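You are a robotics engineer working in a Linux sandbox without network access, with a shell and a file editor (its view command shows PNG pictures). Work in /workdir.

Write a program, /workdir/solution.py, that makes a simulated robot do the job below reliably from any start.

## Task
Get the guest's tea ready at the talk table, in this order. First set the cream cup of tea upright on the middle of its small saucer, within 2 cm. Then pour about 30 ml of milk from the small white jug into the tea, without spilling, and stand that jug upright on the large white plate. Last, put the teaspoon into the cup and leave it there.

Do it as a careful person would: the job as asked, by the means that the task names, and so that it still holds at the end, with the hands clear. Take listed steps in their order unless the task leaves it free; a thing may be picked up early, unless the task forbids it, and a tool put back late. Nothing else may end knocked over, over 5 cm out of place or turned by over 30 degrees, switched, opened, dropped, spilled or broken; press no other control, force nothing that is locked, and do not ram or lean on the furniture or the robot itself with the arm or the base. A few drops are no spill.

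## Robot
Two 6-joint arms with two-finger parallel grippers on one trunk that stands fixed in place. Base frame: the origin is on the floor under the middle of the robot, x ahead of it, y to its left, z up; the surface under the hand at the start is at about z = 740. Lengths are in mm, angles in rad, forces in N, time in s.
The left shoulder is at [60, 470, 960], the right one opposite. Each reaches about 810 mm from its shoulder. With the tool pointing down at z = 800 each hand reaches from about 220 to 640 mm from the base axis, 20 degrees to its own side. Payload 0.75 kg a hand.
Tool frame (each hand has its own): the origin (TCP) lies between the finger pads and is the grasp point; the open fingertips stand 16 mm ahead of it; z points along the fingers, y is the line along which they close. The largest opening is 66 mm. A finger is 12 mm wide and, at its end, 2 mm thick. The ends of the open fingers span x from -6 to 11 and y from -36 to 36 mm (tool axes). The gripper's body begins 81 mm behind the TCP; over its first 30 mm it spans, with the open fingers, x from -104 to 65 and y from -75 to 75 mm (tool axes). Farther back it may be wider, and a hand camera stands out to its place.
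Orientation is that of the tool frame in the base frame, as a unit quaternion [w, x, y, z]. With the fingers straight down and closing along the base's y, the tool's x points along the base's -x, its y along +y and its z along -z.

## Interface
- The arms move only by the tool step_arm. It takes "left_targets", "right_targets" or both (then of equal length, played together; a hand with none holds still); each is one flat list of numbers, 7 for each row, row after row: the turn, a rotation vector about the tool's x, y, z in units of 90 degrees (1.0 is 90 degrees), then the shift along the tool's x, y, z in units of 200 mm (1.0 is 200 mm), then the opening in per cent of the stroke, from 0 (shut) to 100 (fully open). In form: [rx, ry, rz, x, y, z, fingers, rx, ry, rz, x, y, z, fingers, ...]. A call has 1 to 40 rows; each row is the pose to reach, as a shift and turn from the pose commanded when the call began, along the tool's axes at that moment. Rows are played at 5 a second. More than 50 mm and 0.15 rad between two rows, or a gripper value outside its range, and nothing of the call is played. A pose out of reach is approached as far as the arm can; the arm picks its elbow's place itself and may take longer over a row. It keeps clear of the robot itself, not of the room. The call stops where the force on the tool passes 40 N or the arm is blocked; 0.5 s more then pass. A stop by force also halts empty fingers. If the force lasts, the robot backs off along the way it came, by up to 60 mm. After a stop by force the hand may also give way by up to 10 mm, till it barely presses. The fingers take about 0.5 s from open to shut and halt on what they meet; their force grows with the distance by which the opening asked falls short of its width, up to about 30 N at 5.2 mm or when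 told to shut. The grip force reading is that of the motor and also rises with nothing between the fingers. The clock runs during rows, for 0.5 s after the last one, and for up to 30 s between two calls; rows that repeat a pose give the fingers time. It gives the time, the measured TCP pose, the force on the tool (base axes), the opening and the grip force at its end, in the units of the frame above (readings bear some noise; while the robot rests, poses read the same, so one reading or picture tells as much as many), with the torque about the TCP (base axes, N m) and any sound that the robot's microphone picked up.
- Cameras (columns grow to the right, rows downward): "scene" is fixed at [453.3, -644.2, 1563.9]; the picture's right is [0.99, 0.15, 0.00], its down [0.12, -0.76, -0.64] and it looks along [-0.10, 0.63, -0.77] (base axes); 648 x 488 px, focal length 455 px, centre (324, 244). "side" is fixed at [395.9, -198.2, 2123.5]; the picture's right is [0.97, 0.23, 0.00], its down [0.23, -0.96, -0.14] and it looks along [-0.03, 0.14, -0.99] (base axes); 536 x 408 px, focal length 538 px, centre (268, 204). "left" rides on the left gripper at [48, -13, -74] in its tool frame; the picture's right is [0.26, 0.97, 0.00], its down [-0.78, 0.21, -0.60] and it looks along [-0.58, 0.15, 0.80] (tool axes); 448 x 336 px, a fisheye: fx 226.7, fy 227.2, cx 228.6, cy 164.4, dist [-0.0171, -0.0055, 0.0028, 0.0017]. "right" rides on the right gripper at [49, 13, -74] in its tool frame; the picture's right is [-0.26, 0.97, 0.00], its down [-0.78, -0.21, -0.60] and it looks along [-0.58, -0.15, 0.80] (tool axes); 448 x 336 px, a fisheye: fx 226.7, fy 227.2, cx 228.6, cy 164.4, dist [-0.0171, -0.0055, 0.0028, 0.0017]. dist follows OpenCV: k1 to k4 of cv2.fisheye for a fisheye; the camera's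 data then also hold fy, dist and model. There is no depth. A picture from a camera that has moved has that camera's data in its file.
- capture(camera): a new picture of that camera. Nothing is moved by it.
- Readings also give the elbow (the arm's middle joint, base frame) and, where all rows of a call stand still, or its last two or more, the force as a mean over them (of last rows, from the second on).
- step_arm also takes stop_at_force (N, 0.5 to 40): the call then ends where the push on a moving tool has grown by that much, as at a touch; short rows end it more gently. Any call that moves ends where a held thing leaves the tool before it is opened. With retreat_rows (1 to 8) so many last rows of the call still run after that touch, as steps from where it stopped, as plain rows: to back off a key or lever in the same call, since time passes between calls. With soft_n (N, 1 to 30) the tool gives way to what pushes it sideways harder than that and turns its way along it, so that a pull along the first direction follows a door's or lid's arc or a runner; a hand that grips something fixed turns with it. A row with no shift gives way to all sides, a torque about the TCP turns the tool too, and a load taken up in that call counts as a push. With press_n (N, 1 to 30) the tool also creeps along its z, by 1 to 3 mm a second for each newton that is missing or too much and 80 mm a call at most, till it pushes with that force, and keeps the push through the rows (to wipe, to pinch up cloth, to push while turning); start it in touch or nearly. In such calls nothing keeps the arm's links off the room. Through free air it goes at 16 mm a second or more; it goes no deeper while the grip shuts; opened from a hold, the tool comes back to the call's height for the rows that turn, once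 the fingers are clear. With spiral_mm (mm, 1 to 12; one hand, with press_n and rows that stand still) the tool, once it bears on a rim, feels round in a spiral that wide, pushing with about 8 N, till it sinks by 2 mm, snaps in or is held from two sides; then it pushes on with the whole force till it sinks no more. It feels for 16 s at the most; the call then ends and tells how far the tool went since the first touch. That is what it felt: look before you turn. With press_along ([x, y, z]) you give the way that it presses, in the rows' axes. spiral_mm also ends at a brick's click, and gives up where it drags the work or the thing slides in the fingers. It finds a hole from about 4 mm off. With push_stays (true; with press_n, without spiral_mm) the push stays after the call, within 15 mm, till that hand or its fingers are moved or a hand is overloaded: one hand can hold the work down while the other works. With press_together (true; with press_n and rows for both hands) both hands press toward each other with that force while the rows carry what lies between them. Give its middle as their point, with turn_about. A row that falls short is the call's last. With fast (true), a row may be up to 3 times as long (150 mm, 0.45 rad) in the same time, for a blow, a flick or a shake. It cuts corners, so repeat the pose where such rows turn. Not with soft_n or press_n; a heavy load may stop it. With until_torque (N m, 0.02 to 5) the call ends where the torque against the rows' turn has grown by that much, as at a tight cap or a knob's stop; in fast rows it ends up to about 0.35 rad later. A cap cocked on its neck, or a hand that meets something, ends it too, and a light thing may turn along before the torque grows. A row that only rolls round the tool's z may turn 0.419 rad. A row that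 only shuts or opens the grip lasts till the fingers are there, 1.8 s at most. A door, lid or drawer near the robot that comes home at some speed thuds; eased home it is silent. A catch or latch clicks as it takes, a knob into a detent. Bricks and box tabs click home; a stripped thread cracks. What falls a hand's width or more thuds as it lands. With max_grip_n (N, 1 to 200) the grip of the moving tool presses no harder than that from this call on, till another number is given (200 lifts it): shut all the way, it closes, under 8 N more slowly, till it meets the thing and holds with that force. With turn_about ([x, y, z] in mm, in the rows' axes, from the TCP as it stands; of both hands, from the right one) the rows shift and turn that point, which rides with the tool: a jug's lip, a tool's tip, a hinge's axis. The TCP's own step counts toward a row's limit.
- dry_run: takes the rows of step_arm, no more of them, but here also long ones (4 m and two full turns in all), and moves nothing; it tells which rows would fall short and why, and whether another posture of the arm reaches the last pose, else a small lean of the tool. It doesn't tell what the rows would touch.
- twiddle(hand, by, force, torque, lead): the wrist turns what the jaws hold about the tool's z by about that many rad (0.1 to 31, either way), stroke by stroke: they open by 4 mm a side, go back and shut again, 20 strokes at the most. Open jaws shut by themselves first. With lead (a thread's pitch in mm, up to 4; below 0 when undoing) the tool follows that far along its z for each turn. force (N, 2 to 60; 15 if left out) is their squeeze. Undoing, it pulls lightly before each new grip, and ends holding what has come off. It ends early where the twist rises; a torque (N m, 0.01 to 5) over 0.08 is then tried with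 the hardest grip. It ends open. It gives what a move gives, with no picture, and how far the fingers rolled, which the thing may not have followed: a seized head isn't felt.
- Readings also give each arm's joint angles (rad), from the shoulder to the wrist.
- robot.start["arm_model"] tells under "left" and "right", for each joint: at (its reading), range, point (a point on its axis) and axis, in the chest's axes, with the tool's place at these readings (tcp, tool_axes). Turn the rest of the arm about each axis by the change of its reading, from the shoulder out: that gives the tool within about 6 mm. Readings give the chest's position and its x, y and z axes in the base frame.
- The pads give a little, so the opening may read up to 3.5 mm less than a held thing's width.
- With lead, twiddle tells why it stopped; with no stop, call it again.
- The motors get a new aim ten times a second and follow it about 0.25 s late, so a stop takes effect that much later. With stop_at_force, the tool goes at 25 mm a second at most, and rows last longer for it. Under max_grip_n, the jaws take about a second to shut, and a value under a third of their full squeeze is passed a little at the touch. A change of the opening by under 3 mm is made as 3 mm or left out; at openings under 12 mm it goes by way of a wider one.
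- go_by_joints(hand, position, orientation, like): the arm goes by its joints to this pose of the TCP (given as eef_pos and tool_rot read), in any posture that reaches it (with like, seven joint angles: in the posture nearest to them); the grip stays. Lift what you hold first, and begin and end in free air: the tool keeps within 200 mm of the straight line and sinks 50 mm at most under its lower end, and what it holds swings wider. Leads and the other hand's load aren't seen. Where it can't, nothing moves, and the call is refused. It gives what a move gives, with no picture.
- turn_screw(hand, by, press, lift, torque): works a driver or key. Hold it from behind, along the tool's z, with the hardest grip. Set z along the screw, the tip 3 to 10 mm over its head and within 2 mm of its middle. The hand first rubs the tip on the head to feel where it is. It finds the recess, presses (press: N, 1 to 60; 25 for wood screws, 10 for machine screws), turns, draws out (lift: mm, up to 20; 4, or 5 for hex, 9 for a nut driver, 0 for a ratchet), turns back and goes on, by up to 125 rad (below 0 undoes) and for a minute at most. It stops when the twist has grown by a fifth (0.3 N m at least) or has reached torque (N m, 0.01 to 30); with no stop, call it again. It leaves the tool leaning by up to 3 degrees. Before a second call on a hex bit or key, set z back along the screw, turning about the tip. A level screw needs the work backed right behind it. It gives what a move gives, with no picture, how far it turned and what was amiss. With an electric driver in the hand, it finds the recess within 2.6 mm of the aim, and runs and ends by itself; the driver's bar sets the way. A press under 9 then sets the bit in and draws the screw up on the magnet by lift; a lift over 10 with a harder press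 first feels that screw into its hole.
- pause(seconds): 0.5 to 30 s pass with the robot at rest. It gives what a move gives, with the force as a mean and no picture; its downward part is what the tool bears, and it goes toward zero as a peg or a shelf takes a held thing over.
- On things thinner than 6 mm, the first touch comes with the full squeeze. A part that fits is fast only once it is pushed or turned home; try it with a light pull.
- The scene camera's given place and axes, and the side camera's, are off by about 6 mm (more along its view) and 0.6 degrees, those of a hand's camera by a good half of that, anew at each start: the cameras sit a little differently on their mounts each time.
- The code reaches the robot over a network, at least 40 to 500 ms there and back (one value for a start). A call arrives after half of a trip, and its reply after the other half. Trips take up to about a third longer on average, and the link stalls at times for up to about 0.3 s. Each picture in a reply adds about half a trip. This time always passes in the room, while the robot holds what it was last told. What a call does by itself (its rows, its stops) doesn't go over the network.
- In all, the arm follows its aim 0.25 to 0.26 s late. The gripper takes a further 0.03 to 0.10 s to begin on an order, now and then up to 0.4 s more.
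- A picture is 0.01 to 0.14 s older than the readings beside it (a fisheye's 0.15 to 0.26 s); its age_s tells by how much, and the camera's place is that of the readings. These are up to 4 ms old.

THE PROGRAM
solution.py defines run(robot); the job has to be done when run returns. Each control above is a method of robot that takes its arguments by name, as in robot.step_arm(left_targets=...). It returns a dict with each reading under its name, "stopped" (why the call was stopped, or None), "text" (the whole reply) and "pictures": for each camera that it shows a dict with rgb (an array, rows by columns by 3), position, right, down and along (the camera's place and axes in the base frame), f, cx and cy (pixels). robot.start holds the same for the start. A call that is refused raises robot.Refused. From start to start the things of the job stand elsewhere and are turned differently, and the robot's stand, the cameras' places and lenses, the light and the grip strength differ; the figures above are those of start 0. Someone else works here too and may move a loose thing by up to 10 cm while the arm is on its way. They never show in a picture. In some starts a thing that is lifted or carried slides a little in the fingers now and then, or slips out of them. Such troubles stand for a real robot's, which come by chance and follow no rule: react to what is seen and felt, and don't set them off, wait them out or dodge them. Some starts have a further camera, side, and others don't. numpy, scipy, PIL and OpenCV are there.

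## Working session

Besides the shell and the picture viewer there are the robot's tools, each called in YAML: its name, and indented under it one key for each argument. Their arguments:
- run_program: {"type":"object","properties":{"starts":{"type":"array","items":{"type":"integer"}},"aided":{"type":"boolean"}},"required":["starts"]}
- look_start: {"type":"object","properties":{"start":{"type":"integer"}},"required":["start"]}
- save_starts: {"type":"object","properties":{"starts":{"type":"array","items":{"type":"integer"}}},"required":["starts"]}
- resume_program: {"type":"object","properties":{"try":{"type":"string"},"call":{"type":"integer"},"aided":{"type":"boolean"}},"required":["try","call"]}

Start 0 reads:
time_s: 0.0
left_eef_pos: [333.9, 118.4, 1018.3]
left_tool_rot: [-0.004, 0.001, 1.0, 0.006]
left_contact_force: [-0.1, -0.7, 0.1]
left_ft_torque: [0.0, 0.02, -0.02]
left_grip_width: 65.9
left_finger_force: 0.0
left_joint angles: [0.909, 0.311, 0.0, 1.29, 0.0, 1.553, 0.906]
left_elbow: [151.0, 352.9, 1227.0]
right_eef_pos: [319.2, -152.3, 1018.9]
right_tool_rot: [-0.004, -0.001, 1.0, -0.004]
right_contact_force: [0.1, 0.6, 0.3]
right_ft_torque: [-0.02, 0.01, -0.03]
right_grip_width: 65.9
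right_finger_force: 0.1
right_joint angles: [0.885, 0.185, 0.0, 1.47, 0.002, 1.499, 0.883]
right_elbow: [132.0, -381.9, 1243.8]
chest position: [0.0, 0.0, 959.9]
chest axes: [[1.0, -0.0002, 0.0], [0.0002, 1.0, 0.0], [0.0, 0.0, 1.0]]
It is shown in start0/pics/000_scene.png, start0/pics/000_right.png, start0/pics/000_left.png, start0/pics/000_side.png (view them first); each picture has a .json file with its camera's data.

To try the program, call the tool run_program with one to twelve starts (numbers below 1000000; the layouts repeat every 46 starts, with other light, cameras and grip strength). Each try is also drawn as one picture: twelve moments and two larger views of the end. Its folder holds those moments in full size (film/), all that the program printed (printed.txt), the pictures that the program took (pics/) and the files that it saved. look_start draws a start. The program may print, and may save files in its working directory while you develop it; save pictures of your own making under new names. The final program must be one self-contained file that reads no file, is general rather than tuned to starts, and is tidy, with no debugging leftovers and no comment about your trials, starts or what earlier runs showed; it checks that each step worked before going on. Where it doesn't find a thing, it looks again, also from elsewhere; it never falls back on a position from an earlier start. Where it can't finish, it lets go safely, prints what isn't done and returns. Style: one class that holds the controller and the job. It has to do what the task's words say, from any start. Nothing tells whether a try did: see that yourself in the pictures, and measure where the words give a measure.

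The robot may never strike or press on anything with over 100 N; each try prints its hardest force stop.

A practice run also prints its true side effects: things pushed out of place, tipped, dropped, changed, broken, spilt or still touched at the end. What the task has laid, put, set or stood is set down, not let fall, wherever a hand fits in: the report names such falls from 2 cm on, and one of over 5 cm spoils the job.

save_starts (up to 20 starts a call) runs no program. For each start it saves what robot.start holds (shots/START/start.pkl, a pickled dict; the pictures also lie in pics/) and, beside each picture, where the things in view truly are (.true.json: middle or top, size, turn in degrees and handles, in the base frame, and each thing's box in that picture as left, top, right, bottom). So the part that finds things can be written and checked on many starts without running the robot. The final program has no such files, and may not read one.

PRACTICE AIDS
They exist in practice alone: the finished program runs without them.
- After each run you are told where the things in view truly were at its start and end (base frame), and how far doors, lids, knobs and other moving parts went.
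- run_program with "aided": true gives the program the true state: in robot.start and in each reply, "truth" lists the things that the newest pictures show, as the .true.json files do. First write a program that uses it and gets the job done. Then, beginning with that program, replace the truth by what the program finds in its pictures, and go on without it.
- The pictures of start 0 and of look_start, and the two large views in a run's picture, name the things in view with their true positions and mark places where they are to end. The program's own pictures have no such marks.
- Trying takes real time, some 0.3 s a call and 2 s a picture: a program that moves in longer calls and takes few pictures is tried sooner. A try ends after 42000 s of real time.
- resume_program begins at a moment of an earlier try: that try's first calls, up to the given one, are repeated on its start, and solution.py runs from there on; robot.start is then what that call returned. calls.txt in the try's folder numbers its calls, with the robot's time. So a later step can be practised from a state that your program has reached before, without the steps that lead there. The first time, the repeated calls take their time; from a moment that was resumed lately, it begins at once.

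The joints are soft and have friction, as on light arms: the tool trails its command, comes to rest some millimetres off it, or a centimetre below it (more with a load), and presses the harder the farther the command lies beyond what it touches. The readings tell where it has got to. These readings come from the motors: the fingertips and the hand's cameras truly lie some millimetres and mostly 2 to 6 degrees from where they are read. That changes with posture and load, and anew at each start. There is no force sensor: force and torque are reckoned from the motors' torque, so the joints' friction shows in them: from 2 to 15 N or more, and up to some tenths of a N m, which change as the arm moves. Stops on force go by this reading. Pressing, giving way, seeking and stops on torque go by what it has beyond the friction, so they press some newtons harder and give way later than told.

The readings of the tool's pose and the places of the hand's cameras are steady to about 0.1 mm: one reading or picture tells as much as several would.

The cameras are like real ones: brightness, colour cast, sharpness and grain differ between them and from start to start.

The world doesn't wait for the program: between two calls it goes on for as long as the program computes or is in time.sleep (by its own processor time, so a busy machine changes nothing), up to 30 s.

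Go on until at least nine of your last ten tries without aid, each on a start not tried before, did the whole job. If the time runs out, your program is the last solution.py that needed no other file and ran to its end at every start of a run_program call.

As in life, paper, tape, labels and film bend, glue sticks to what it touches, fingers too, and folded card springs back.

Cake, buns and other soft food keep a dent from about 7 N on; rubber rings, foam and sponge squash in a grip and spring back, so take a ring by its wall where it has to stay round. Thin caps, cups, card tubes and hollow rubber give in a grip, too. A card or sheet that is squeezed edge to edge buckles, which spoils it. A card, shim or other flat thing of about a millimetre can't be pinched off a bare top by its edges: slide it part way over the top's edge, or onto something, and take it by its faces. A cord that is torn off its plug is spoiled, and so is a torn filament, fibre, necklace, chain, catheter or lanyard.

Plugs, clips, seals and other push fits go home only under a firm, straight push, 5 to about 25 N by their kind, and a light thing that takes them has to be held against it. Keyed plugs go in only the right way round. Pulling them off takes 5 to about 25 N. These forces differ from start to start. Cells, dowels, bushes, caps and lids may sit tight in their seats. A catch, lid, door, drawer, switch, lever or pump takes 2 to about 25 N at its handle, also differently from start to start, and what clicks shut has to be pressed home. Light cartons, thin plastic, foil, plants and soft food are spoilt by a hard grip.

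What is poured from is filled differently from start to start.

```bash
cd /workdir; ls -laR . | head -60; nproc; free -g; python3 -c "import sys, numpy, scipy, cv2, PIL; print(sys.version, numpy.__version__, scipy.__version__, cv2.__version__, PIL.__version__)"; pip list 2>/dev/null
```

```text
.:
total 16
drwxr-xr-x  4 agent agent 4096 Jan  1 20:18 .
drwxr-xr-x 22 root  root  4096 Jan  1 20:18 ..
drwxr-xr-x  2 agent agent 4096 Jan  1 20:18 pics
drwxr-xr-x  3 agent agent 4096 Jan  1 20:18 start0

./pics:
total 8
drwxr-xr-x 2 agent agent 4096 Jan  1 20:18 .
drwxr-xr-x 4 agent agent 4096 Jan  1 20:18 ..

./start0:
total 12
drwxr-xr-x 3 agent agent 4096 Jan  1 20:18 .
drwxr-xr-x 4 agent agent 4096 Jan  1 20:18 ..
drwxr-xr-x 2 agent agent 4096 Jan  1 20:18 pics

./start0/pics:
total 1232
drwxr-xr-x 2 agent agent   4096 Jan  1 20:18 .
drwxr-xr-x 3 agent agent   4096 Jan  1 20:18 ..
-rw-r--r-- 1 agent agent    272 Jan  1  1970 000_left.json
-rw-r--r-- 1 agent agent 253874 Jan  1  1970 000_left.png
-rw-r--r-- 1 agent agent    274 Jan  1  1970 000_right.json
-rw-r--r-- 1 agent agent 225892 Jan  1  1970 000_right.png
-rw-r--r-- 1 agent agent    193 Jan  1  1970 000_scene.json
-rw-r--r-- 1 agent agent 407519 Jan  1  1970 000_scene.png
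-rw-r--r-- 1 agent agent    196 Jan  1  1970 000_side.json
-rw-r--r-- 1 agent agent 342343 Jan  1  1970 000_side.png
2
               total        used        free      shared  buff/cache   available
Mem:               3           0           3           0           0           3
Swap:              0           0           0
3.13.15 (main, Aug  5 2026, 12:25:43) [GCC 15.3.0] 2.3.5 1.16.1 4.12.0 12.3.0
```

View /workdir/start0/pics/000_scene.png

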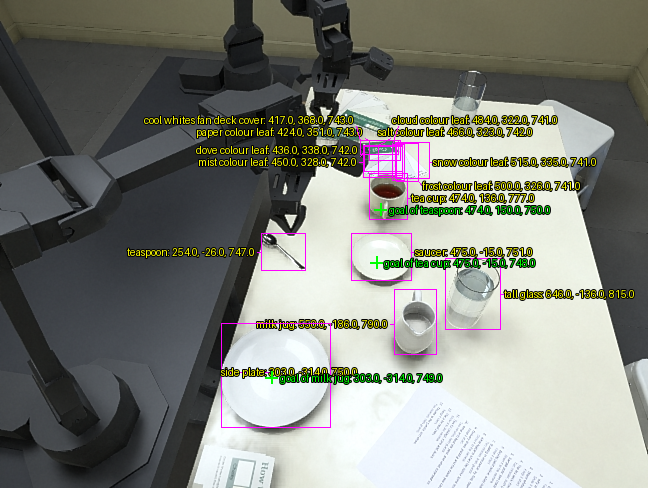

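View /workdir/start0/pics/000_right.png

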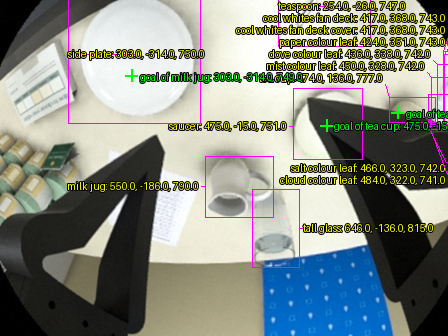

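View /workdir/start0/pics/000_left.png

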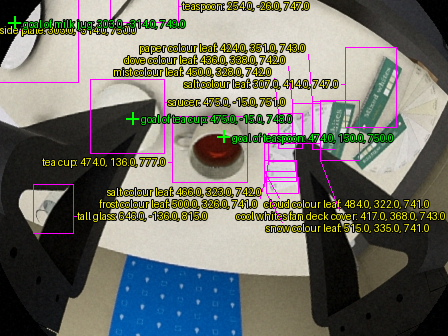

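View /workdir/start0/pics/000_side.png

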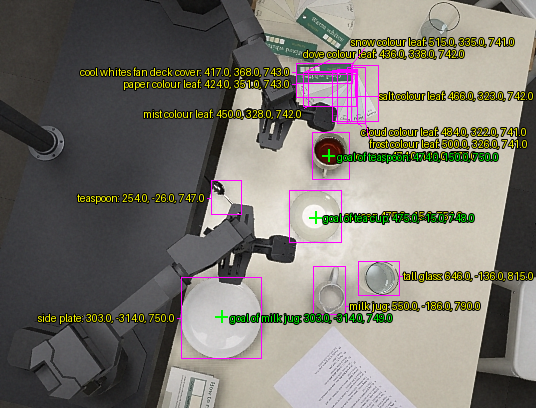

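save_starts:
  starts: [0,1,2,3,4,5,6,7,8,9,10,11,12,13,14,15,16,17,18,19]

```text
shots/0: start.pkl, pics/000_scene.true.json, pics/000_right.true.json, pics/000_left.true.json, pics/000_side.true.json
shots/1: start.pkl, pics/000_scene.true.json, pics/000_right.true.json, pics/000_left.true.json, pics/000_side.true.json
shots/2: start.pkl, pics/000_scene.true.json, pics/000_right.true.json, pics/000_left.true.json, pics/000_side.true.json
shots/3: start.pkl, pics/000_scene.true.json, pics/000_right.true.json, pics/000_left.true.json, pics/000_side.true.json
shots/4: start.pkl, pics/000_scene.true.json, pics/000_right.true.json, pics/000_left.true.json, pics/000_side.true.json
shots/5: start.pkl, pics/000_scene.true.json, pics/000_right.true.json, pics/000_left.true.json, pics/000_side.true.json
shots/6: start.pkl, pics/000_scene.true.json, pics/000_right.true.json, pics/000_left.true.json, pics/000_side.true.json
shots/7: start.pkl, pics/000_scene.true.json, pics/000_right.true.json, pics/000_left.true.json, pics/000_side.true.json
shots/8: start.pkl, pics/000_scene.true.json, pics/000_right.true.json, pics/000_left.true.json, pics/000_side.true.json
shots/9: start.pkl, pics/000_scene.true.json, pics/000_right.true.json, pics/000_left.true.json, pics/000_side.true.json
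shots/10: start.pkl, pics/000_scene.true.json, pics/000_right.true.json, pics/000_left.true.json, pics/000_side.true.json
shots/11: start.pkl, pics/000_scene.true.json, pics/000_right.true.json, pics/000_left.true.json, pics/000_side.true.json
shots/12: start.pkl, pics/000_scene.true.json, pics/000_right.true.json, pics/000_left.true.json, pics/000_side.true.json
shots/13: start.pkl, pics/000_scene.true.json, pics/000_right.true.json, pics/000_left.true.json, pics/000_side.true.json
shots/14: start.pkl, pics/000_scene.true.json, pics/000_right.true.json, pics/000_left.true.json, pics/000_side.true.json
shots/15: start.pkl, pics/000_scene.true.json, pics/000_right.true.json, pics/000_left.true.json, pics/000_side.true.json
shots/16: start.pkl, pics/000_scene.true.json, pics/000_right.true.json, pics/000_left.true.json, pics/000_side.true.json
shots/17: start.pkl, pics/000_scene.true.json, pics/000_right.true.json, pics/000_left.true.json, pics/000_side.true.json
shots/18: start.pkl, pics/000_scene.true.json, pics/000_right.true.json, pics/000_left.true.json, pics/000_side.true.json
shots/19: start.pkl, pics/000_scene.true.json, pics/000_right.true.json, pics/000_left.true.json, pics/000_side.true.json
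```

```bash
cd /workdir; cat start0/pics/*.json; ls -R shots | head -40
```

```text
{"position": [286.5, 104.5, 1092.0], "right": [-0.2544, 0.967, 0.0127], "down": [0.7808, 0.1977, 0.5927], "along": [0.5706, 0.1607, -0.8053], "f": 226.7, "cx": 228.6, "cy": 164.4, "fy": 227.2, "dist": [-0.0171, -0.0055, 0.0028, 0.0017], "model": "fisheye", "age_s": 0.203}{"position": [271.3, -138.9, 1093.2], "right": [0.2547, 0.967, -0.0109], "down": [0.7816, -0.1992, 0.5911], "along": [0.5694, -0.159, -0.8066], "f": 226.7, "cx": 228.6, "cy": 164.4, "fy": 227.2, "dist": [-0.0171, -0.0055, 0.0028, 0.0017], "model": "fisheye", "age_s": 0.174}{"position": [453.3, -644.2, 1563.9], "right": [0.9888, 0.1491, 0.0], "down": [0.115, -0.7624, -0.6369], "along": [-0.095, 0.6297, -0.771], "f": 455.2, "cx": 324.0, "cy": 244.0, "age_s": 0.029}{"position": [395.9, -198.2, 2123.5], "right": [0.9731, 0.2304, 0.0], "down": [0.2282, -0.9634, -0.1405], "along": [-0.0324, 0.1368, -0.9901], "f": 538.4, "cx": 268.0, "cy": 204.0, "age_s": 0.041}shots:
0
1
10
11
12
13
14
15
16
17
18
19
2
3
4
5
6
7
8
9

shots/0:
pics
start.pkl

shots/0/pics:
000_left.json
000_left.png
000_left.true.json
000_right.json
000_right.png
000_right.true.json
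000_scene.json
000_scene.png
000_scene.true.json
000_side.json
000_side.png
000_side.true.json
```

save_starts:
  starts: [20,21,22,23,24,25,26,27,28,29,30,31,32,33,34,35]

```text
shots/20: start.pkl, pics/000_scene.true.json, pics/000_right.true.json, pics/000_left.true.json, pics/000_side.true.json
shots/21: start.pkl, pics/000_scene.true.json, pics/000_right.true.json, pics/000_left.true.json, pics/000_side.true.json
shots/22: start.pkl, pics/000_scene.true.json, pics/000_right.true.json, pics/000_left.true.json, pics/000_side.true.json
shots/23: start.pkl, pics/000_scene.true.json, pics/000_right.true.json, pics/000_left.true.json, pics/000_side.true.json
shots/24: start.pkl, pics/000_scene.true.json, pics/000_right.true.json, pics/000_left.true.json, pics/000_side.true.json
shots/25: start.pkl, pics/000_scene.true.json, pics/000_right.true.json, pics/000_left.true.json, pics/000_side.true.json
shots/26: start.pkl, pics/000_scene.true.json, pics/000_right.true.json, pics/000_left.true.json, pics/000_side.true.json
shots/27: start.pkl, pics/000_scene.true.json, pics/000_right.true.json, pics/000_left.true.json, pics/000_side.true.json
shots/28: start.pkl, pics/000_scene.true.json, pics/000_right.true.json, pics/000_left.true.json, pics/000_side.true.json
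shots/29: start.pkl, pics/000_scene.true.json, pics/000_right.true.json, pics/000_left.true.json, pics/000_side.true.json
shots/30: start.pkl, pics/000_scene.true.json, pics/000_right.true.json, pics/000_left.true.json, pics/000_side.true.json
shots/31: start.pkl, pics/000_scene.true.json, pics/000_right.true.json, pics/000_left.true.json, pics/000_side.true.json
shots/32: start.pkl, pics/000_scene.true.json, pics/000_right.true.json, pics/000_left.true.json, pics/000_side.true.json
shots/33: start.pkl, pics/000_scene.true.json, pics/000_right.true.json, pics/000_left.true.json, pics/000_side.true.json
shots/34: start.pkl, pics/000_scene.true.json, pics/000_right.true.json, pics/000_left.true.json, pics/000_side.true.json
shots/35: start.pkl, pics/000_scene.true.json, pics/000_right.true.json, pics/000_left.true.json, pics/000_side.true.json
```

```bash
cd /workdir; cat shots/0/pics/000_scene.true.json; echo; python3 -c "
import pickle,pprint
d=pickle.load(open('shots/0/start.pkl','rb'))
for k,v in d.items():
    if k=='pictures':
        for c,p in v.items(): print(c,{a:(b if a!='rgb' else b.shape) for a,b in p.items()})
    else: print(k, repr(v))
"
```

```text
{"time_s": 0.0, "things": [{"name": "tea cup", "centre": [474.0, 136.0, 777.0], "size": [117.0, 87.0, 73.0], "yaw": -90.0, "tilt": 0, "foot_top_z": [740.0, 813.0], "box": [369, 173, 407, 219]}, {"name": "saucer", "centre": [475.0, -15.0, 751.0], "size": [132.0, 129.0, 21.0], "yaw": 10.0, "tilt": 0, "foot_top_z": [740.0, 761.0], "box": [351, 233, 411, 280]}, {"name": "milk jug", "centre": [550.0, -186.0, 790.0], "size": [115.0, 75.0, 100.0], "yaw": 90.0, "tilt": 0, "foot_top_z": [740.0, 840.0], "handles": [[549.0, -133.0, 804.0]], "box": [394, 289, 436, 354]}, {"name": "side plate", "centre": [303.0, -314.0, 750.0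], "size": [200.0, 197.0, 20.0], "yaw": -90.0, "tilt": 0, "foot_top_z": [740.0, 760.0], "box": [221, 323, 330, 427]}, {"name": "teaspoon", "centre": [254.0, -26.0, 747.0], "size": [140.0, 29.0, 14.0], "yaw": 145.0, "tilt": 0, "foot_top_z": [740.0, 754.0], "handles": [[270.0, -37.0, 747.0]], "box": [261, 233, 305, 270]}, {"name": "mist colour leaf", "centre": [450.0, 328.0, 742.0], "handles": [[420.0, 267.0, 742.0]], "moves": "turns", "axis": [0.0, -0.01, 1.0], "pivot": [477.0, 384.0, 742.0], "now": 0.0, "shut_open": [0.0, 360.0], "box": [363, 145, 402, 177]}, {"name": "dove colour leaf", "centre": [436.0, 338.0, 742.0], "handles": [[390.0, 287.0, 742.0]], "moves": "turns", "axis": [0.0, -0.01, 1.0], "pivot": [477.0, 384.0, 743.0], "now": 0.0, "shut_open": [0.0, 360.0], "box": [364, 146, 402, 171]}, {"name": "salt colour leaf", "centre": [466.0, 323.0, 742.0], "handles": [[454.0, 256.0, 741.0]], "moves": "turns", "axis": [0.0, -0.01, 1.0], "pivot": [477.0, 384.0, 742.0], "now": 0.0, "shut_open": [0.0, 360.0], "box": [378, 145, 402, 175]}, {"name": "paper colour leaf", "centre": [424.0, 351.0, 743.0], "handles": [[367.0, 315.0, 743.0]], "moves": "turns", "axis": [0.0, -0.01, 1.0], "pivot": [477.0, 384.0, 743.0], "now": 0.0, "shut_open": [0.0, 360.0], "box": [369, 140, 400, 160]}, {"name": "cloud colour leaf", "centre": [484.0, 322.0, 741.0], "handles": [[491.0, 255.0, 741.0]], "moves": "turns", "axis": [0.0, -0.01, 1.0], "pivot": [477.0, 384.0, 742.0], "now": 0.0, "shut_open": [0.0, 360.0], "box": [392, 144, 404, 180]}, {"name": "cool whites fan deck cover", "centre": [417.0, 368.0, 743.0], "handles": [[352.0, 350.0, 743.0]], "moves": "turns", "axis": [0.0, -0.01, 1.0], "pivot": [477.0, 384.0, 743.0], "now": 0.0, "shut_open": [0.0, 360.0], "box": [360, 140, 398, 154]}, {"name":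 "cool whites fan deck", "centre": [417.0, 368.0, 743.0], "size": [148.0, 50.0, 6.0], "yaw": -165.0, "tilt": 0, "foot_top_z": [740.0, 747.0]}, {"name": "frost colour leaf", "centre": [500.0, 326.0, 741.0], "handles": [[526.0, 263.0, 741.0]], "moves": "turns", "axis": [0.0, -0.01, 1.0], "pivot": [477.0, 384.0, 741.0], "now": -0.0, "shut_open": [0.0, 360.0], "box": [396, 143, 418, 181]}, {"name": "tall glass", "centre": [646.0, -136.0, 815.0], "size": [75.0, 73.0, 150.0], "yaw": -90.0, "tilt": 0, "foot_top_z": [740.0, 890.0], "box": [445, 258, 500, 329]}, {"name": "snow colour leaf", "centre": [515.0, 335.0, 741.0], "handles": [[557.0, 281.0, 740.0]], "moves": "turns", "axis": [0.0, -0.01, 1.0], "pivot": [477.0, 384.0, 741.0], "now": -0.0, "shut_open": [0.0, 360.0], "box": [395, 142, 429, 178]}, {"name": "salt colour leaf", "centre": [307.0, 414.0, 747.0], "handles": [[242.0, 414.0, 747.0]], "moves": "turns", "axis": [0.0, 0.0, 1.0], "pivot": [372.0, 415.0, 747.0], "now": 0.0, "shut_open": [0.0, 360.0]}]}
stopped None
text 'time_s: 0.0\nleft_eef_pos: [333.9, 118.4, 1018.3]\nleft_tool_rot: [-0.004, 0.001, 1.0, 0.006]\nleft_contact_force: [-0.1, -0.7, 0.1]\nleft_ft_torque: [0.0, 0.02, -0.02]\nleft_grip_width: 65.9\nleft_finger_force: 0.0\nleft_joint angles: [0.909, 0.311, 0.0, 1.29, 0.0, 1.553, 0.906]\nleft_elbow: [151.0, 352.9, 1227.0]\nright_eef_pos: [319.2, -152.3, 1018.9]\nright_tool_rot: [-0.004, -0.001, 1.0, -0.004]\nright_contact_force: [0.1, 0.6, 0.3]\nright_ft_torque: [-0.02, 0.01, -0.03]\nright_grip_width: 65.9\nright_finger_force: 0.1\nright_joint angles: [0.885, 0.185, 0.0, 1.47, 0.002, 1.499, 0.883]\nright_elbow: [132.0, -381.9, 1243.8]\nchest position: [0.0, 0.0, 959.9]\nchest axes: [[1.0, -0.0002, 0.0], [0.0002, 1.0, 0.0], [0.0, 0.0, 1.0]]'
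time_s 0.0
left_eef_pos [333.9, 118.4, 1018.3]
left_tool_rot [-0.004, 0.001, 1.0, 0.006]
left_contact_force [-0.1, -0.7, 0.1]
left_ft_torque [0.0, 0.02, -0.02]
left_grip_width 65.9
left_finger_force 0.0
left_joint angles [0.909, 0.311, 0.0, 1.29, 0.0, 1.553, 0.906]
left_elbow [151.0, 352.9, 1227.0]
right_eef_pos [319.2, -152.3, 1018.9]
right_tool_rot [-0.004, -0.001, 1.0, -0.004]
right_contact_force [0.1, 0.6, 0.3]
right_ft_torque [-0.02, 0.01, -0.03]
right_grip_width 65.9
right_finger_force 0.1
right_joint angles [0.885, 0.185, 0.0, 1.47, 0.002, 1.499, 0.883]
right_elbow [132.0, -381.9, 1243.8]
chest position [0.0, 0.0, 959.9]
chest axes [[1.0, -0.0002, 0.0], [0.0002, 1.0, 0.0], [0.0, 0.0, 1.0]]
scene {'position': array([ 453.3, -644.2, 1563.9]), 'right': array([0.9888, 0.1491, 0.    ]), 'down': array([ 0.115 , -0.7624, -0.6369]), 'along': array([-0.095 ,  0.6297, -0.771 ]), 'f': 455.2, 'cx': 324.0, 'cy': 244.0, 'age_s': 0.029, 'rgb': (488, 648, 3)}
right {'position': array([ 271.3, -138.9, 1093.2]), 'right': array([ 0.2547,  0.967 , -0.0109]), 'down': array([ 0.7816, -0.1992,  0.5911]), 'along': array([ 0.5694, -0.159 , -0.8066]), 'f': 226.7, 'cx': 228.6, 'cy': 164.4, 'fy': 227.2, 'dist': array([-0.0171, -0.0055,  0.0028,  0.0017]), 'model': 'fisheye', 'age_s': 0.174, 'rgb': (336, 448, 3)}
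left {'position': array([ 286.5,  104.5, 1092. ]), 'right': array([-0.2544,  0.967 ,  0.0127]), 'down': array([0.7808, 0.1977, 0.5927]), 'along': array([ 0.5706,  0.1607, -0.8053]), 'f': 226.7, 'cx': 228.6, 'cy': 164.4, 'fy': 227.2, 'dist': array([-0.0171, -0.0055,  0.0028,  0.0017]), 'model': 'fisheye', 'age_s': 0.203, 'rgb': (336, 448, 3)}
side {'position': array([ 395.9, -198.2, 2123.5]), 'right': array([0.9731, 0.2304, 0.    ]), 'down': array([ 0.2282, -0.9634, -0.1405]), 'along': array([-0.0324,  0.1368, -0.9901]), 'f': 538.4, 'cx': 268.0, 'cy': 204.0, 'age_s': 0.041, 'rgb': (408, 536, 3)}
arm_model {'left': {'at': [0.90897, 0.31137, 0.0, 1.2905, -0.00052, 1.55387, 0.9067], 'range': [[-3.05433, 3.05433], [-1.81514, 1.22173], [0.0, 0.0], [0.03491, 3.10669], [-3.05433, 3.05433], [-1.8326, 2.19911], [-3.05433, 3.05433]], 'point': [[60.0, 470.0, -48.0], [60.0, 470.0, 0.0], [60.0, 470.0, 0.0], [151.3, 352.8, 267.3], [274.2, 195.1, 261.1], [335.6, 116.2, 258.0], [334.7, 117.4, 153.3]], 'axis': [[0.0, 0.0, -1.0], [0.7889, 0.6145, 0.0], [0.0, 0.0, 0.0], [0.7889, 0.6145, 0.0], [-0.6142, 0.7885, 0.0311], [0.7889, 0.6145, 0.0004], [0.0083, -0.0114, 0.9999]], 'slides': [False, False, False, False, False, False, False], 'tcp': [334.0, 118.5, 58.3], 'tool_axes': [[-1.0, 0.0015, 0.0076], [0.0016, 0.9999, 0.0114], [-0.0075, 0.0114, -0.9999]]}, 'right': {'at': [0.88541, 0.18466, 0.0, 1.47027, 0.00244, 1.49924, 0.88314], 'range': [[-3.05433, 3.05433], [-1.81514, 1.22173], [0.0, 0.0], [0.03491, 3.10669], [-3.05433, 3.05433], [-1.8326, 2.19911], [-3.05433, 3.05433]], 'point': [[60.0, -470.0, -48.1], [60.0, -470.0, 0.0], [60.0, -470.0, 0.0], [131.9, -382.0, 284.0], [258.1, -227.7, 267.2], [321.1, -150.6, 258.8], [320.1, -151.4, 154.0]], 'axis': [[0.0, 0.0, 1.0], [-0.7742, 0.6329, 0.0],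 [0.0, 0.0, 0.0], [-0.7742, 0.6329, 0.0], [0.6307, 0.7715, -0.084], [-0.7741, 0.6331, 0.0024], [-0.0098, -0.0082, -0.9999]], 'slides': [False, False, False, False, False, False, False], 'tcp': [319.2, -152.2, 59.0], 'tool_axes': [[-1.0, -0.0013, 0.0091], [-0.0014, 1.0, -0.0082], [-0.0091, -0.0082, -0.9999]]}}
```

```bash
cd /workdir; mkdir -p dev; cat > dev/tab.py <<'E'
import json,pickle,glob,numpy as np
for s in range(36):
    d=pickle.load(open(f'shots/{s}/start.pkl','rb'))
    T={}
    for f in glob.glob(f'shots/{s}/pics/*.true.json'):
        for t in json.load(open(f))['things']:
            if 'size' in t: T[t['name']]=t
    o=f"{s:2d} {list(d['pictures'])[3:]} "
    for n in ['tea cup','saucer','milk jug','side plate','teaspoon','tall glass']:
        t=T.pop(n,None)
        if t: o+=f"| {n[:5]} {t['centre'][0]:.0f},{t['centre'][1]:.0f} y{t['yaw']:.0f} s{'x'.join(str(int(x)) for x in t['size'])} z{t['foot_top_z'][0]:.0f} "
    print(o, list(T))
    print('     ',d['pictures']['scene']['position'],d['pictures']['scene']['along'],d['pictures']['scene']['f'],d['left_eef_pos'],d['right_eef_pos'], d['chest position'])
E
python3 dev/tab.py
```

```text
 0 ['side'] | tea c 474,136 y-90 s117x87x73 z740 | sauce 475,-15 y10 s132x129x21 z740 | milk  550,-186 y90 s115x75x100 z740 | side  303,-314 y-90 s200x197x20 z740 | teasp 254,-26 y145 s140x29x14 z740 | tall  646,-136 y-90 s75x73x150 z740  ['cool whites fan deck']
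      [ 453.3 -644.2 1563.9] [-0.095   0.6297 -0.771 ] 455.2 [333.9, 118.4, 1018.3] [319.2, -152.3, 1018.9] [0.0, 0.0, 959.9]
 1 ['side'] | tea c 519,210 y-90 s117x87x73 z740 | sauce 512,31 y15 s132x129x21 z740 | milk  586,-135 y115 s115x75x100 z740 | side  344,-250 y22 s200x197x20 z740 | teasp 347,-37 y81 s140x29x14 z740  []
      [1057.4  207.  1356.1] [-0.7864 -0.2809 -0.5501] 670.4 [294.1, 197.5, 1110.4] [283.4, -63.6, 1076.8] [0.3, -0.1, 960.0]
 2 ['side'] | tea c 538,163 y-90 s117x87x73 z740 | sauce 442,17 y-8 s132x129x21 z740 | milk  573,-169 y154 s115x75x100 z740 | side  381,-258 y0 s200x197x20 z740 | teasp 286,-3 y-75 s140x29x14 z740  ['cool whites fan deck']
      [ 926.9  342.8 1358.9] [-0.622  -0.4789 -0.6196] 670.4 [322.2, 147.4, 1042.8] [340.4, -97.5, 1018.0] [0.1, 0.1, 959.9]
 3 ['side'] | tea c 408,197 y-90 s117x87x73 z740 | sauce 503,-10 y-94 s132x129x21 z740 | milk  577,-299 y18 s115x75x100 z740 | side  338,-232 y-177 s200x197x20 z740 | teasp 341,-2 y7 s140x29x14 z740 | tall  696,-136 y-90 s75x73x150 z740  []
      [ 741.1  466.3 1546.5] [-0.4072 -0.5145 -0.7547] 601.1 [314.7, 163.5, 1110.9] [333.8, -118.4, 1018.8] [0.2, 0.0, 960.1]
 4 ['side'] | tea c 579,150 y-90 s117x87x73 z740 | sauce 550,-30 y37 s132x129x21 z740 | milk  616,-289 y153 s115x75x100 z740 | side  393,-308 y-157 s200x197x20 z740 | teasp 340,65 y-74 s140x29x14 z740  ['mixed whites fan deck']
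      [1001.4 -480.  1410.3] [-0.6206  0.4732 -0.6252] 509.8 [308.7, 174.3, 1074.7] [314.3, -163.8, 1086.7] [-0.0, -0.0, 959.9]
 5 ['side'] | tea c 382,139 y-90 s117x87x73 z740 | sauce 549,-27 y80 s132x129x21 z740 | milk  622,-188 y109 s115x75x100 z740 | side  404,-262 y-160 s200x197x20 z740 | teasp 349,-40 y-121 s140x29x14 z740  ['mixed whites fan deck']
      [ 918.1  -39.6 1599.3] [-0.6163 -0.0605 -0.7852] 563.2 [317.5, 157.0, 1085.1] [328.0, -133.5, 1019.9] [0.1, 0.0, 960.1]
 6 ['side'] | tea c 316,108 y-90 s117x87x73 z740 | sauce 517,-113 y-172 s132x129x21 z740 | milk  592,-344 y137 s115x75x100 z739 | side  351,-342 y125 s200x197x20 z740 | teasp 342,-133 y-169 s140x29x14 z740  ['mixed whites fan deck']
      [1352.3  152.7 1688.1] [-0.7684 -0.2265 -0.5986] 670.4 [273.7, 96.4, 1072.8] [316.5, -157.6, 1061.4] [0.1, 0.2, 960.0]
 7 ['side'] | tea c 491,135 y-90 s117x87x73 z740 | sauce 611,-60 y114 s132x129x21 z740 | milk  602,-242 y172 s115x75x100 z740 | side  387,-261 y103 s200x197x20 z740 | teasp 336,-24 y-86 s140x29x14 z740  []
      [ 735.   313.  1565.8] [-0.3944 -0.4172 -0.8188] 631.9 [338.1, 105.7, 1018.1] [326.7, -137.8, 1040.9] [0.1, -0.0, 960.2]
 8 ['side'] | tea c 581,96 y-90 s117x87x73 z740 | sauce 517,-46 y-180 s132x129x21 z740 | milk  637,-344 y137 s115x75x100 z739 | side  390,-316 y81 s200x197x20 z740 | teasp 368,-31 y-33 s140x29x14 z740  []
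      [1622.3  237.1 1758.2] [-0.8162 -0.0586 -0.5748] 589.3 [424.8, 761.1, 1007.1] [324.8, -141.0, 1018.9] [0.1, -0.1, 960.2]
 9 ['side'] | tea c 467,170 y-90 s117x87x73 z740 | sauce 517,20 y-100 s132x129x21 z740 | milk  510,-158 y-154 s115x75x100 z740 | side  293,-260 y101 s200x197x20 z740 | teasp 248,20 y-45 s140x29x14 z740 | tall  646,-86 y-90 s75x73x150 z740  ['cool whites fan deck']
      [ 854.3  330.8 1406.4] [-0.6209 -0.4379 -0.6502] 670.4 [302.4, 185.1, 1103.8] [340.8, -96.8, 1039.4] [0.0, -0.0, 960.1]
10 ['side'] | tea c 324,176 y-90 s117x87x73 z740 | sauce 573,25 y10 s132x129x21 z740 | milk  514,-312 y-90 s115x75x100 z740 | side  340,-283 y164 s200x197x20 z740 | teasp 325,-60 y104 s140x29x14 z740  ['cool whites fan deck']
      [ 963.   482.2 1865.5] [-0.4781 -0.4008 -0.7815] 670.4 [326.6, 137.7, 1019.1] [323.5, -142.8, 1046.7] [0.1, -0.0, 960.0]
11 ['side'] | tea c 419,164 y-90 s117x87x73 z740 | sauce 436,5 y-26 s132x129x21 z740 | milk  587,-13 y81 s115x75x100 z740 | side  377,-253 y-176 s200x197x20 z740 | teasp 288,-30 y-93 s140x29x14 z740 | tall  696,-86 y-90 s75x73x150 z740  ['cool whites fan deck']
      [-141.5  427.4 1410.8] [ 0.564  -0.5623 -0.6048] 670.4 [313.2, 166.0, 1073.8] [335.0, -114.7, 1018.7] [-0.1, 0.0, 960.0]
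12 ['side'] | tea c 320,244 y-90 s117x87x73 z740 | sauce 554,89 y-23 s132x129x21 z740 | milk  561,-110 y95 s115x75x100 z740 | side  368,-160 y161 s200x197x20 z740 | teasp 304,23 y-25 s140x29x14 z740 | tall  696,-86 y-90 s75x73x150 z740  []
      [ 386.5  651.  1476.9] [-0.1164 -0.6665 -0.7364] 661.2 [287.9, 206.8, 1128.1] [353.1, -28.4, 1017.1] [0.0, -0.1, 960.1]
13 ['side'] | tea c 553,195 y-90 s117x87x73 z740 | sauce 552,21 y54 s132x129x21 z740 | milk  617,-278 y-78 s115x75x100 z740 | side  416,-237 y154 s200x197x20 z740 | teasp 353,141 y112 s140x29x14 z740  ['cool whites fan deck']
      [ 879.6 -261.2 1629.5] [-0.448   0.2918 -0.8451] 472.6 [392.1, 215.2, 1019.1] [340.1, -96.8, 1018.4] [-0.1, -0.0, 959.9]
14 ['side'] | tea c 327,105 y-90 s117x87x73 z740 | sauce 468,-115 y-109 s132x129x21 z740 | milk  597,-297 y-88 s115x75x100 z740 | side  377,-313 y179 s200x197x20 z740 | teasp 346,-100 y98 s140x29x14 z740  []
      [ 837.5  362.1 1505.5] [-0.5696 -0.4983 -0.6537] 581.4 [283.1, 63.9, 1060.8] [324.2, -142.5, 1061.6] [0.1, -0.2, 960.0]
15 ['side'] | tea c 515,186 y-90 s117x87x73 z740 | sauce 583,26 y80 s132x129x21 z740 | milk  643,-157 y88 s115x75x100 z740 | side  419,-250 y108 s200x197x20 z740 | teasp 395,95 y-51 s140x29x14 z740  ['mixed whites fan deck']
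      [ 743.1 -709.5 1370.2] [-0.3623  0.7331 -0.5755] 475.5 [341.7, 242.5, 1078.7] [278.0, -82.1, 1077.8] [-0.0, 0.0, 960.0]
16 ['side'] | tea c 423,106 y-90 s117x87x73 z740 | sauce 451,-73 y31 s132x129x21 z740 | milk  595,-113 y91 s115x75x100 z740 | side  367,-323 y115 s200x197x20 z740 | teasp 301,39 y-114 s140x29x14 z740  ['cool whites fan deck']
      [ 860.3  258.6 1481.5] [-0.595  -0.4004 -0.6969] 670.4 [331.2, 124.9, 1018.8] [328.0, -132.6, 1053.4] [0.0, 0.0, 959.8]
17 ['side'] | tea c 506,143 y-90 s117x87x73 z740 | sauce 514,-56 y-35 s132x129x21 z740 | milk  627,-331 y2 s115x75x100 z740 | side  411,-262 y88 s200x197x20 z740 | teasp 362,-1 y-107 s140x29x14 z740 | tall  746,-186 y-90 s75x73x150 z740  ['mixed whites fan deck', 'cool whites fan deck']
      [1013.5  346.2 1386.4] [-0.6592 -0.492  -0.5687] 604.1 [313.4, 165.8, 1069.8] [372.0, -191.4, 1019.2] [0.1, 0.0, 960.2]
18 ['side'] | tea c 455,132 y-90 s117x87x73 z740 | sauce 426,-61 y1 s132x129x21 z740 | milk  562,-224 y-158 s115x75x100 z740 | side  348,-308 y111 s200x197x20 z740 | teasp 278,-70 y-75 s140x29x14 z740  []
      [ 938.2  275.3 1380.6] [-0.6935 -0.4195 -0.5857] 631.4 [316.2, 160.9, 1091.9] [273.8, -95.7, 1069.8] [0.1, 0.0, 960.1]
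19 ['side'] | tea c 313,208 y-90 s117x87x73 z740 | sauce 477,145 y179 s132x129x21 z740 | milk  461,-186 y-83 s115x75x100 z740 | side  292,-219 y2 s200x197x20 z740 | teasp 266,17 y-49 s140x29x14 z740 | tall  646,-86 y-90 s75x73x150 z740  ['cool whites fan deck', 'mixed whites fan deck']
      [ 794.1 -175.5 1574.1] [-0.5965  0.2202 -0.7718] 513.4 [324.0, 265.0, 1083.6] [348.0, -63.9, 1017.8] [0.2, 0.1, 960.0]
20 ['side'] | tea c 403,179 y-90 s117x87x73 z740 | sauce 504,19 y76 s132x129x21 z740 | milk  538,-143 y76 s115x75x100 z740 | side  319,-212 y85 s200x197x20 z740 | teasp 296,33 y84 s140x29x14 z740 | tall  646,-86 y-90 s75x73x150 z740  ['cool whites fan deck']
      [ 953.4   14.8 1441.1] [-0.7438 -0.0415 -0.6671] 560.3 [358.0, 216.2, 1046.0] [341.4, -93.2, 1018.0] [0.0, -0.0, 960.1]
21 ['side'] | tea c 493,136 y-90 s117x87x73 z740 | sauce 479,-62 y86 s132x129x21 z740 | milk  623,-250 y-103 s115x75x100 z740 | side  431,-318 y159 s200x197x20 z740 | teasp 336,-16 y-71 s140x29x14 z740  ['mixed whites fan deck']
      [1082.7  259.2 1863.4] [-0.5577 -0.2879 -0.7785] 670.4 [333.3, 120.0, 1039.0] [327.3, -135.1, 1019.3] [-0.1, -0.0, 960.0]
22 ['side'] | tea c 353,183 y-90 s117x87x73 z740 | sauce 582,43 y-176 s132x129x21 z740 | milk  548,-209 y162 s115x75x100 z740 | side  334,-229 y-92 s200x197x20 z740 | teasp 299,7 y121 s140x29x14 z740  ['mixed whites fan deck']
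      [ 905.2  646.7 1707. ] [-0.4639 -0.5422 -0.7006] 670.4 [298.8, 190.4, 1083.1] [277.7, -83.6, 1055.2] [0.1, -0.1, 960.0]
23 ['side'] | tea c 424,151 y-90 s117x87x73 z740 | sauce 440,-22 y-10 s132x129x21 z740 | milk  577,-297 y-137 s115x75x100 z740 | side  344,-246 y-94 s200x197x20 z740 | teasp 308,78 y79 s140x29x14 z740 | tall  696,-136 y-90 s75x73x150 z740  ['cool whites fan deck']
      [ 878.3 -259.  1623.4] [-0.5276  0.2332 -0.8168] 466.0 [331.1, 125.9, 1044.8] [319.4, -152.0, 1039.5] [0.0, -0.0, 960.0]
24 ['side'] | tea c 335,214 y-90 s117x87x73 z740 | sauce 534,154 y-119 s132x129x21 z740 | milk  635,-251 y25 s115x75x100 z740 | side  420,-188 y-176 s200x197x20 z740 | teasp 353,66 y26 s140x29x14 z740  []
      [1054.6  134.6 1523.4] [-0.7088 -0.2127 -0.6725] 602.2 [292.3, 200.6, 1139.8] [352.1, -38.5, 1016.8] [0.0, 0.1, 960.1]
25 ['side'] | tea c 259,144 y-90 s117x87x73 z740 | sauce 405,-29 y179 s132x129x21 z740 | milk  475,-178 y-104 s115x75x100 z740 | side  310,-250 y-90 s200x197x20 z740 | teasp 243,-65 y124 s140x29x14 z740 | tall  646,-136 y-90 s75x73x150 z740  ['cool whites fan deck', 'mixed whites fan deck']
      [1150.9  -68.7 1713.3] [-0.7536  0.0028 -0.6574] 670.4 [304.4, 180.9, 1067.1] [326.2, -138.2, 1019.0] [-0.1, -0.1, 960.0]
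26 ['side'] | tea c 330,141 y-90 s117x87x73 z740 | sauce 553,19 y-140 s132x129x21 z740 | milk  588,-243 y-5 s115x75x100 z740 | side  348,-284 y123 s200x197x20 z740 | teasp 292,-51 y-98 s140x29x14 z740  ['cool whites fan deck']
      [ 861.5  522.9 1850.7] [-0.4235 -0.4573 -0.782 ] 670.4 [334.9, 114.8, 1018.4] [315.7, -160.9, 1098.3] [0.2, -0.1, 960.0]
27 ['side'] | tea c 364,173 y-90 s117x87x73 z740 | sauce 508,56 y171 s132x129x21 z740 | milk  533,-214 y19 s115x75x100 z740 | side  287,-223 y86 s200x197x20 z740 | teasp 301,20 y-16 s140x29x14 z740  ['cool whites fan deck']
      [ 932.3  308.7 1363.5] [-0.6978 -0.4273 -0.5749] 637.0 [315.2, 162.4, 1063.8] [281.5, -70.8, 1086.1] [-0.0, -0.0, 960.1]
28 ['side'] | tea c 337,149 y-90 s117x87x73 z740 | sauce 498,-32 y-177 s132x129x21 z740 | milk  541,-316 y11 s115x75x100 z740 | side  335,-315 y3 s200x197x20 z740 | teasp 236,41 y98 s140x29x14 z740  ['cool whites fan deck']
      [ 784.  -540.9 1518.3] [-0.5031  0.4834 -0.7164] 444.4 [327.5, 133.8, 1018.5] [327.1, -136.0, 1051.9] [-0.0, 0.0, 959.9]
29 ['side'] | tea c 302,143 y-90 s117x87x73 z740 | sauce 429,-84 y77 s132x129x21 z740 | milk  542,-278 y-60 s115x75x100 z740 | side  333,-339 y98 s200x197x20 z740 | teasp 281,-123 y96 s140x29x14 z740  ['cool whites fan deck']
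      [ 810.8  483.6 1383. ] [-0.5835 -0.6086 -0.5376] 563.6 [343.4, 88.0, 1044.6] [328.4, -131.0, 1019.5] [0.0, 0.0, 960.1]
30 ['side'] | tea c 357,90 y-90 s117x87x73 z740 | sauce 452,-59 y-94 s132x129x21 z740 | milk  511,-282 y-129 s115x75x100 z740 | side  309,-264 y81 s200x197x20 z740 | teasp 291,-65 y0 s140x29x14 z740 | tall  646,-136 y-90 s75x73x150 z740  []
      [ 908.1 -125.2 1521.4] [-0.6983  0.0208 -0.7155] 575.7 [338.2, 106.0, 1018.9] [383.8, -234.2, 1020.0] [-0.1, 0.0, 960.0]
31 ['side'] | tea c 494,208 y-90 s117x87x73 z740 | sauce 500,19 y-6 s132x129x21 z740 | milk  612,-190 y-142 s115x75x100 z740 | side  414,-255 y-96 s200x197x20 z740 | teasp 377,7 y88 s140x29x14 z740  ['mixed whites fan deck', 'cool whites fan deck']
      [1250.5  -35.7 1782.5] [-6.920e-01  5.000e-04 -7.219e-01] 670.4 [357.2, 217.9, 1044.0] [329.3, -128.5, 1018.7] [0.0, 0.1, 960.0]
32 ['side'] | tea c 317,197 y-90 s117x87x73 z740 | sauce 470,-29 y156 s132x129x21 z740 | milk  502,-293 y-169 s115x75x100 z740 | side  283,-248 y-99 s200x197x20 z740 | teasp 305,14 y100 s140x29x14 z740  ['cool whites fan deck']
      [ 999.   227.5 1357.1] [-0.7769 -0.3459 -0.5261] 610.2 [322.2, 147.7, 1018.5] [329.4, -128.7, 1018.6] [-0.0, 0.0, 960.0]
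33 ['side'] | tea c 433,169 y-90 s117x87x73 z740 | sauce 436,-37 y-22 s132x129x21 z740 | milk  610,-247 y4 s115x75x100 z740 | side  399,-246 y5 s200x197x20 z740 | teasp 298,68 y-99 s140x29x14 z740  ['cool whites fan deck']
      [ 893.6 -157.2 1603.7] [-0.5645  0.1429 -0.813 ] 485.9 [410.1, 230.0, 1019.1] [325.1, -139.4, 1018.8] [0.2, 0.0, 960.0]
34 ['side'] | tea c 395,121 y-90 s117x87x73 z740 | sauce 538,24 y-72 s132x129x21 z740 | milk  581,-299 y63 s115x75x100 z740 | side  376,-270 y1 s200x197x20 z740 | teasp 282,99 y-90 s140x29x14 z740  []
      [1071.7  110.8 1368.2] [-0.7732 -0.2784 -0.5698] 652.8 [274.8, 94.3, 1061.4] [314.6, -162.2, 1088.3] [-0.1, -0.1, 959.9]
35 ['side'] | tea c 418,180 y-90 s117x87x73 z740 | sauce 511,10 y-84 s132x129x21 z740 | milk  528,-295 y-85 s115x75x100 z740 | side  362,-218 y-91 s200x197x20 z740 | teasp 343,58 y164 s140x29x14 z740 | tall  696,-136 y-90 s75x73x150 z740  []
      [ 839.2  238.4 1556.9] [-0.5453 -0.3256 -0.7724] 625.1 [266.1, 115.5, 1073.8] [341.6, -91.6, 1017.6] [-0.1, -0.1, 959.9]
```

```bash
cd /workdir; cat > dev/mont.py <<'E'
import sys,pickle,numpy as np,cv2
cam=sys.argv[1]; st=[int(x) for x in sys.argv[3:]]
ims=[]
for s in st:
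    d=pickle.load(open(f'shots/{s}/start.pkl','rb'))
    im=d['pictures'][cam]['rgb'][:,:,::-1].copy()
    cv2.putText(im,str(s),(5,25),0,0.8,(0,0,255),2)
    ims.append(im)
n=3
while len(ims)%n: ims.append(ims[0]*0)
cv2.imwrite(sys.argv[2],np.vstack([np.hstack(ims[i:i+n]) for i in range(0,len(ims),n)]))
E
python3 dev/mont.py scene dev/m1.png 0 1 2 3 4 5 6 7 8; python3 dev/mont.py scene dev/m2.png 9 10 11 12 13 14 15 16 17
```

```text
(no output)
```

View /workdir/dev/m1.png

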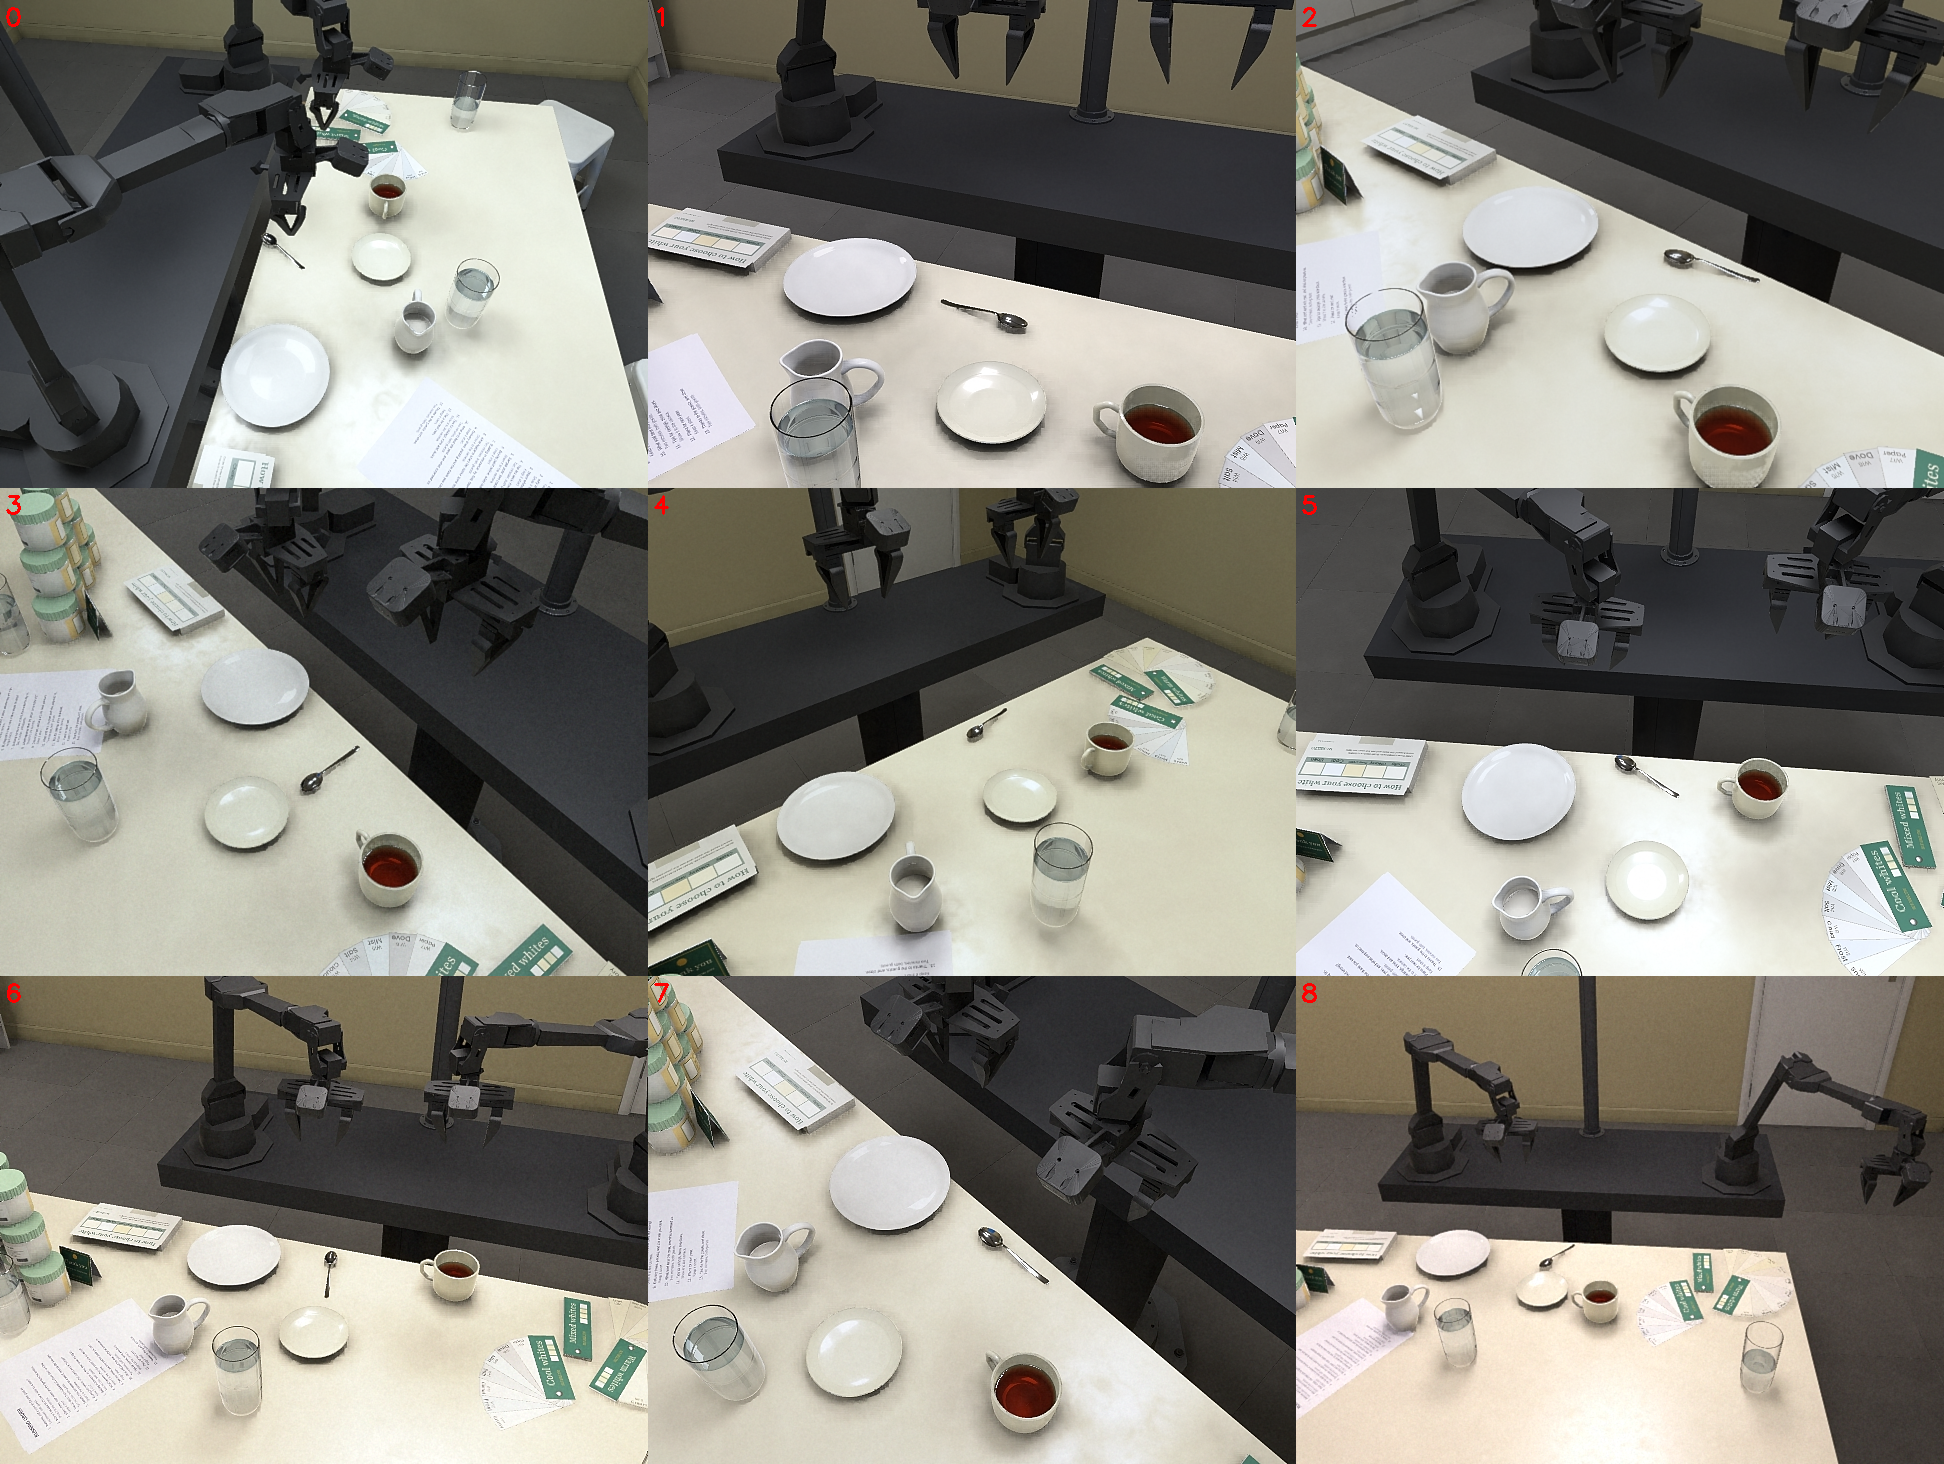

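```bash
cd /workdir; python3 dev/mont.py side dev/m3.png 0 1 2 3 4 5 6 7 8 9 10 11; python3 dev/mont.py right dev/m4.png 0 1 2 3 4 5 6 7 8
```

```text
(no output)
```

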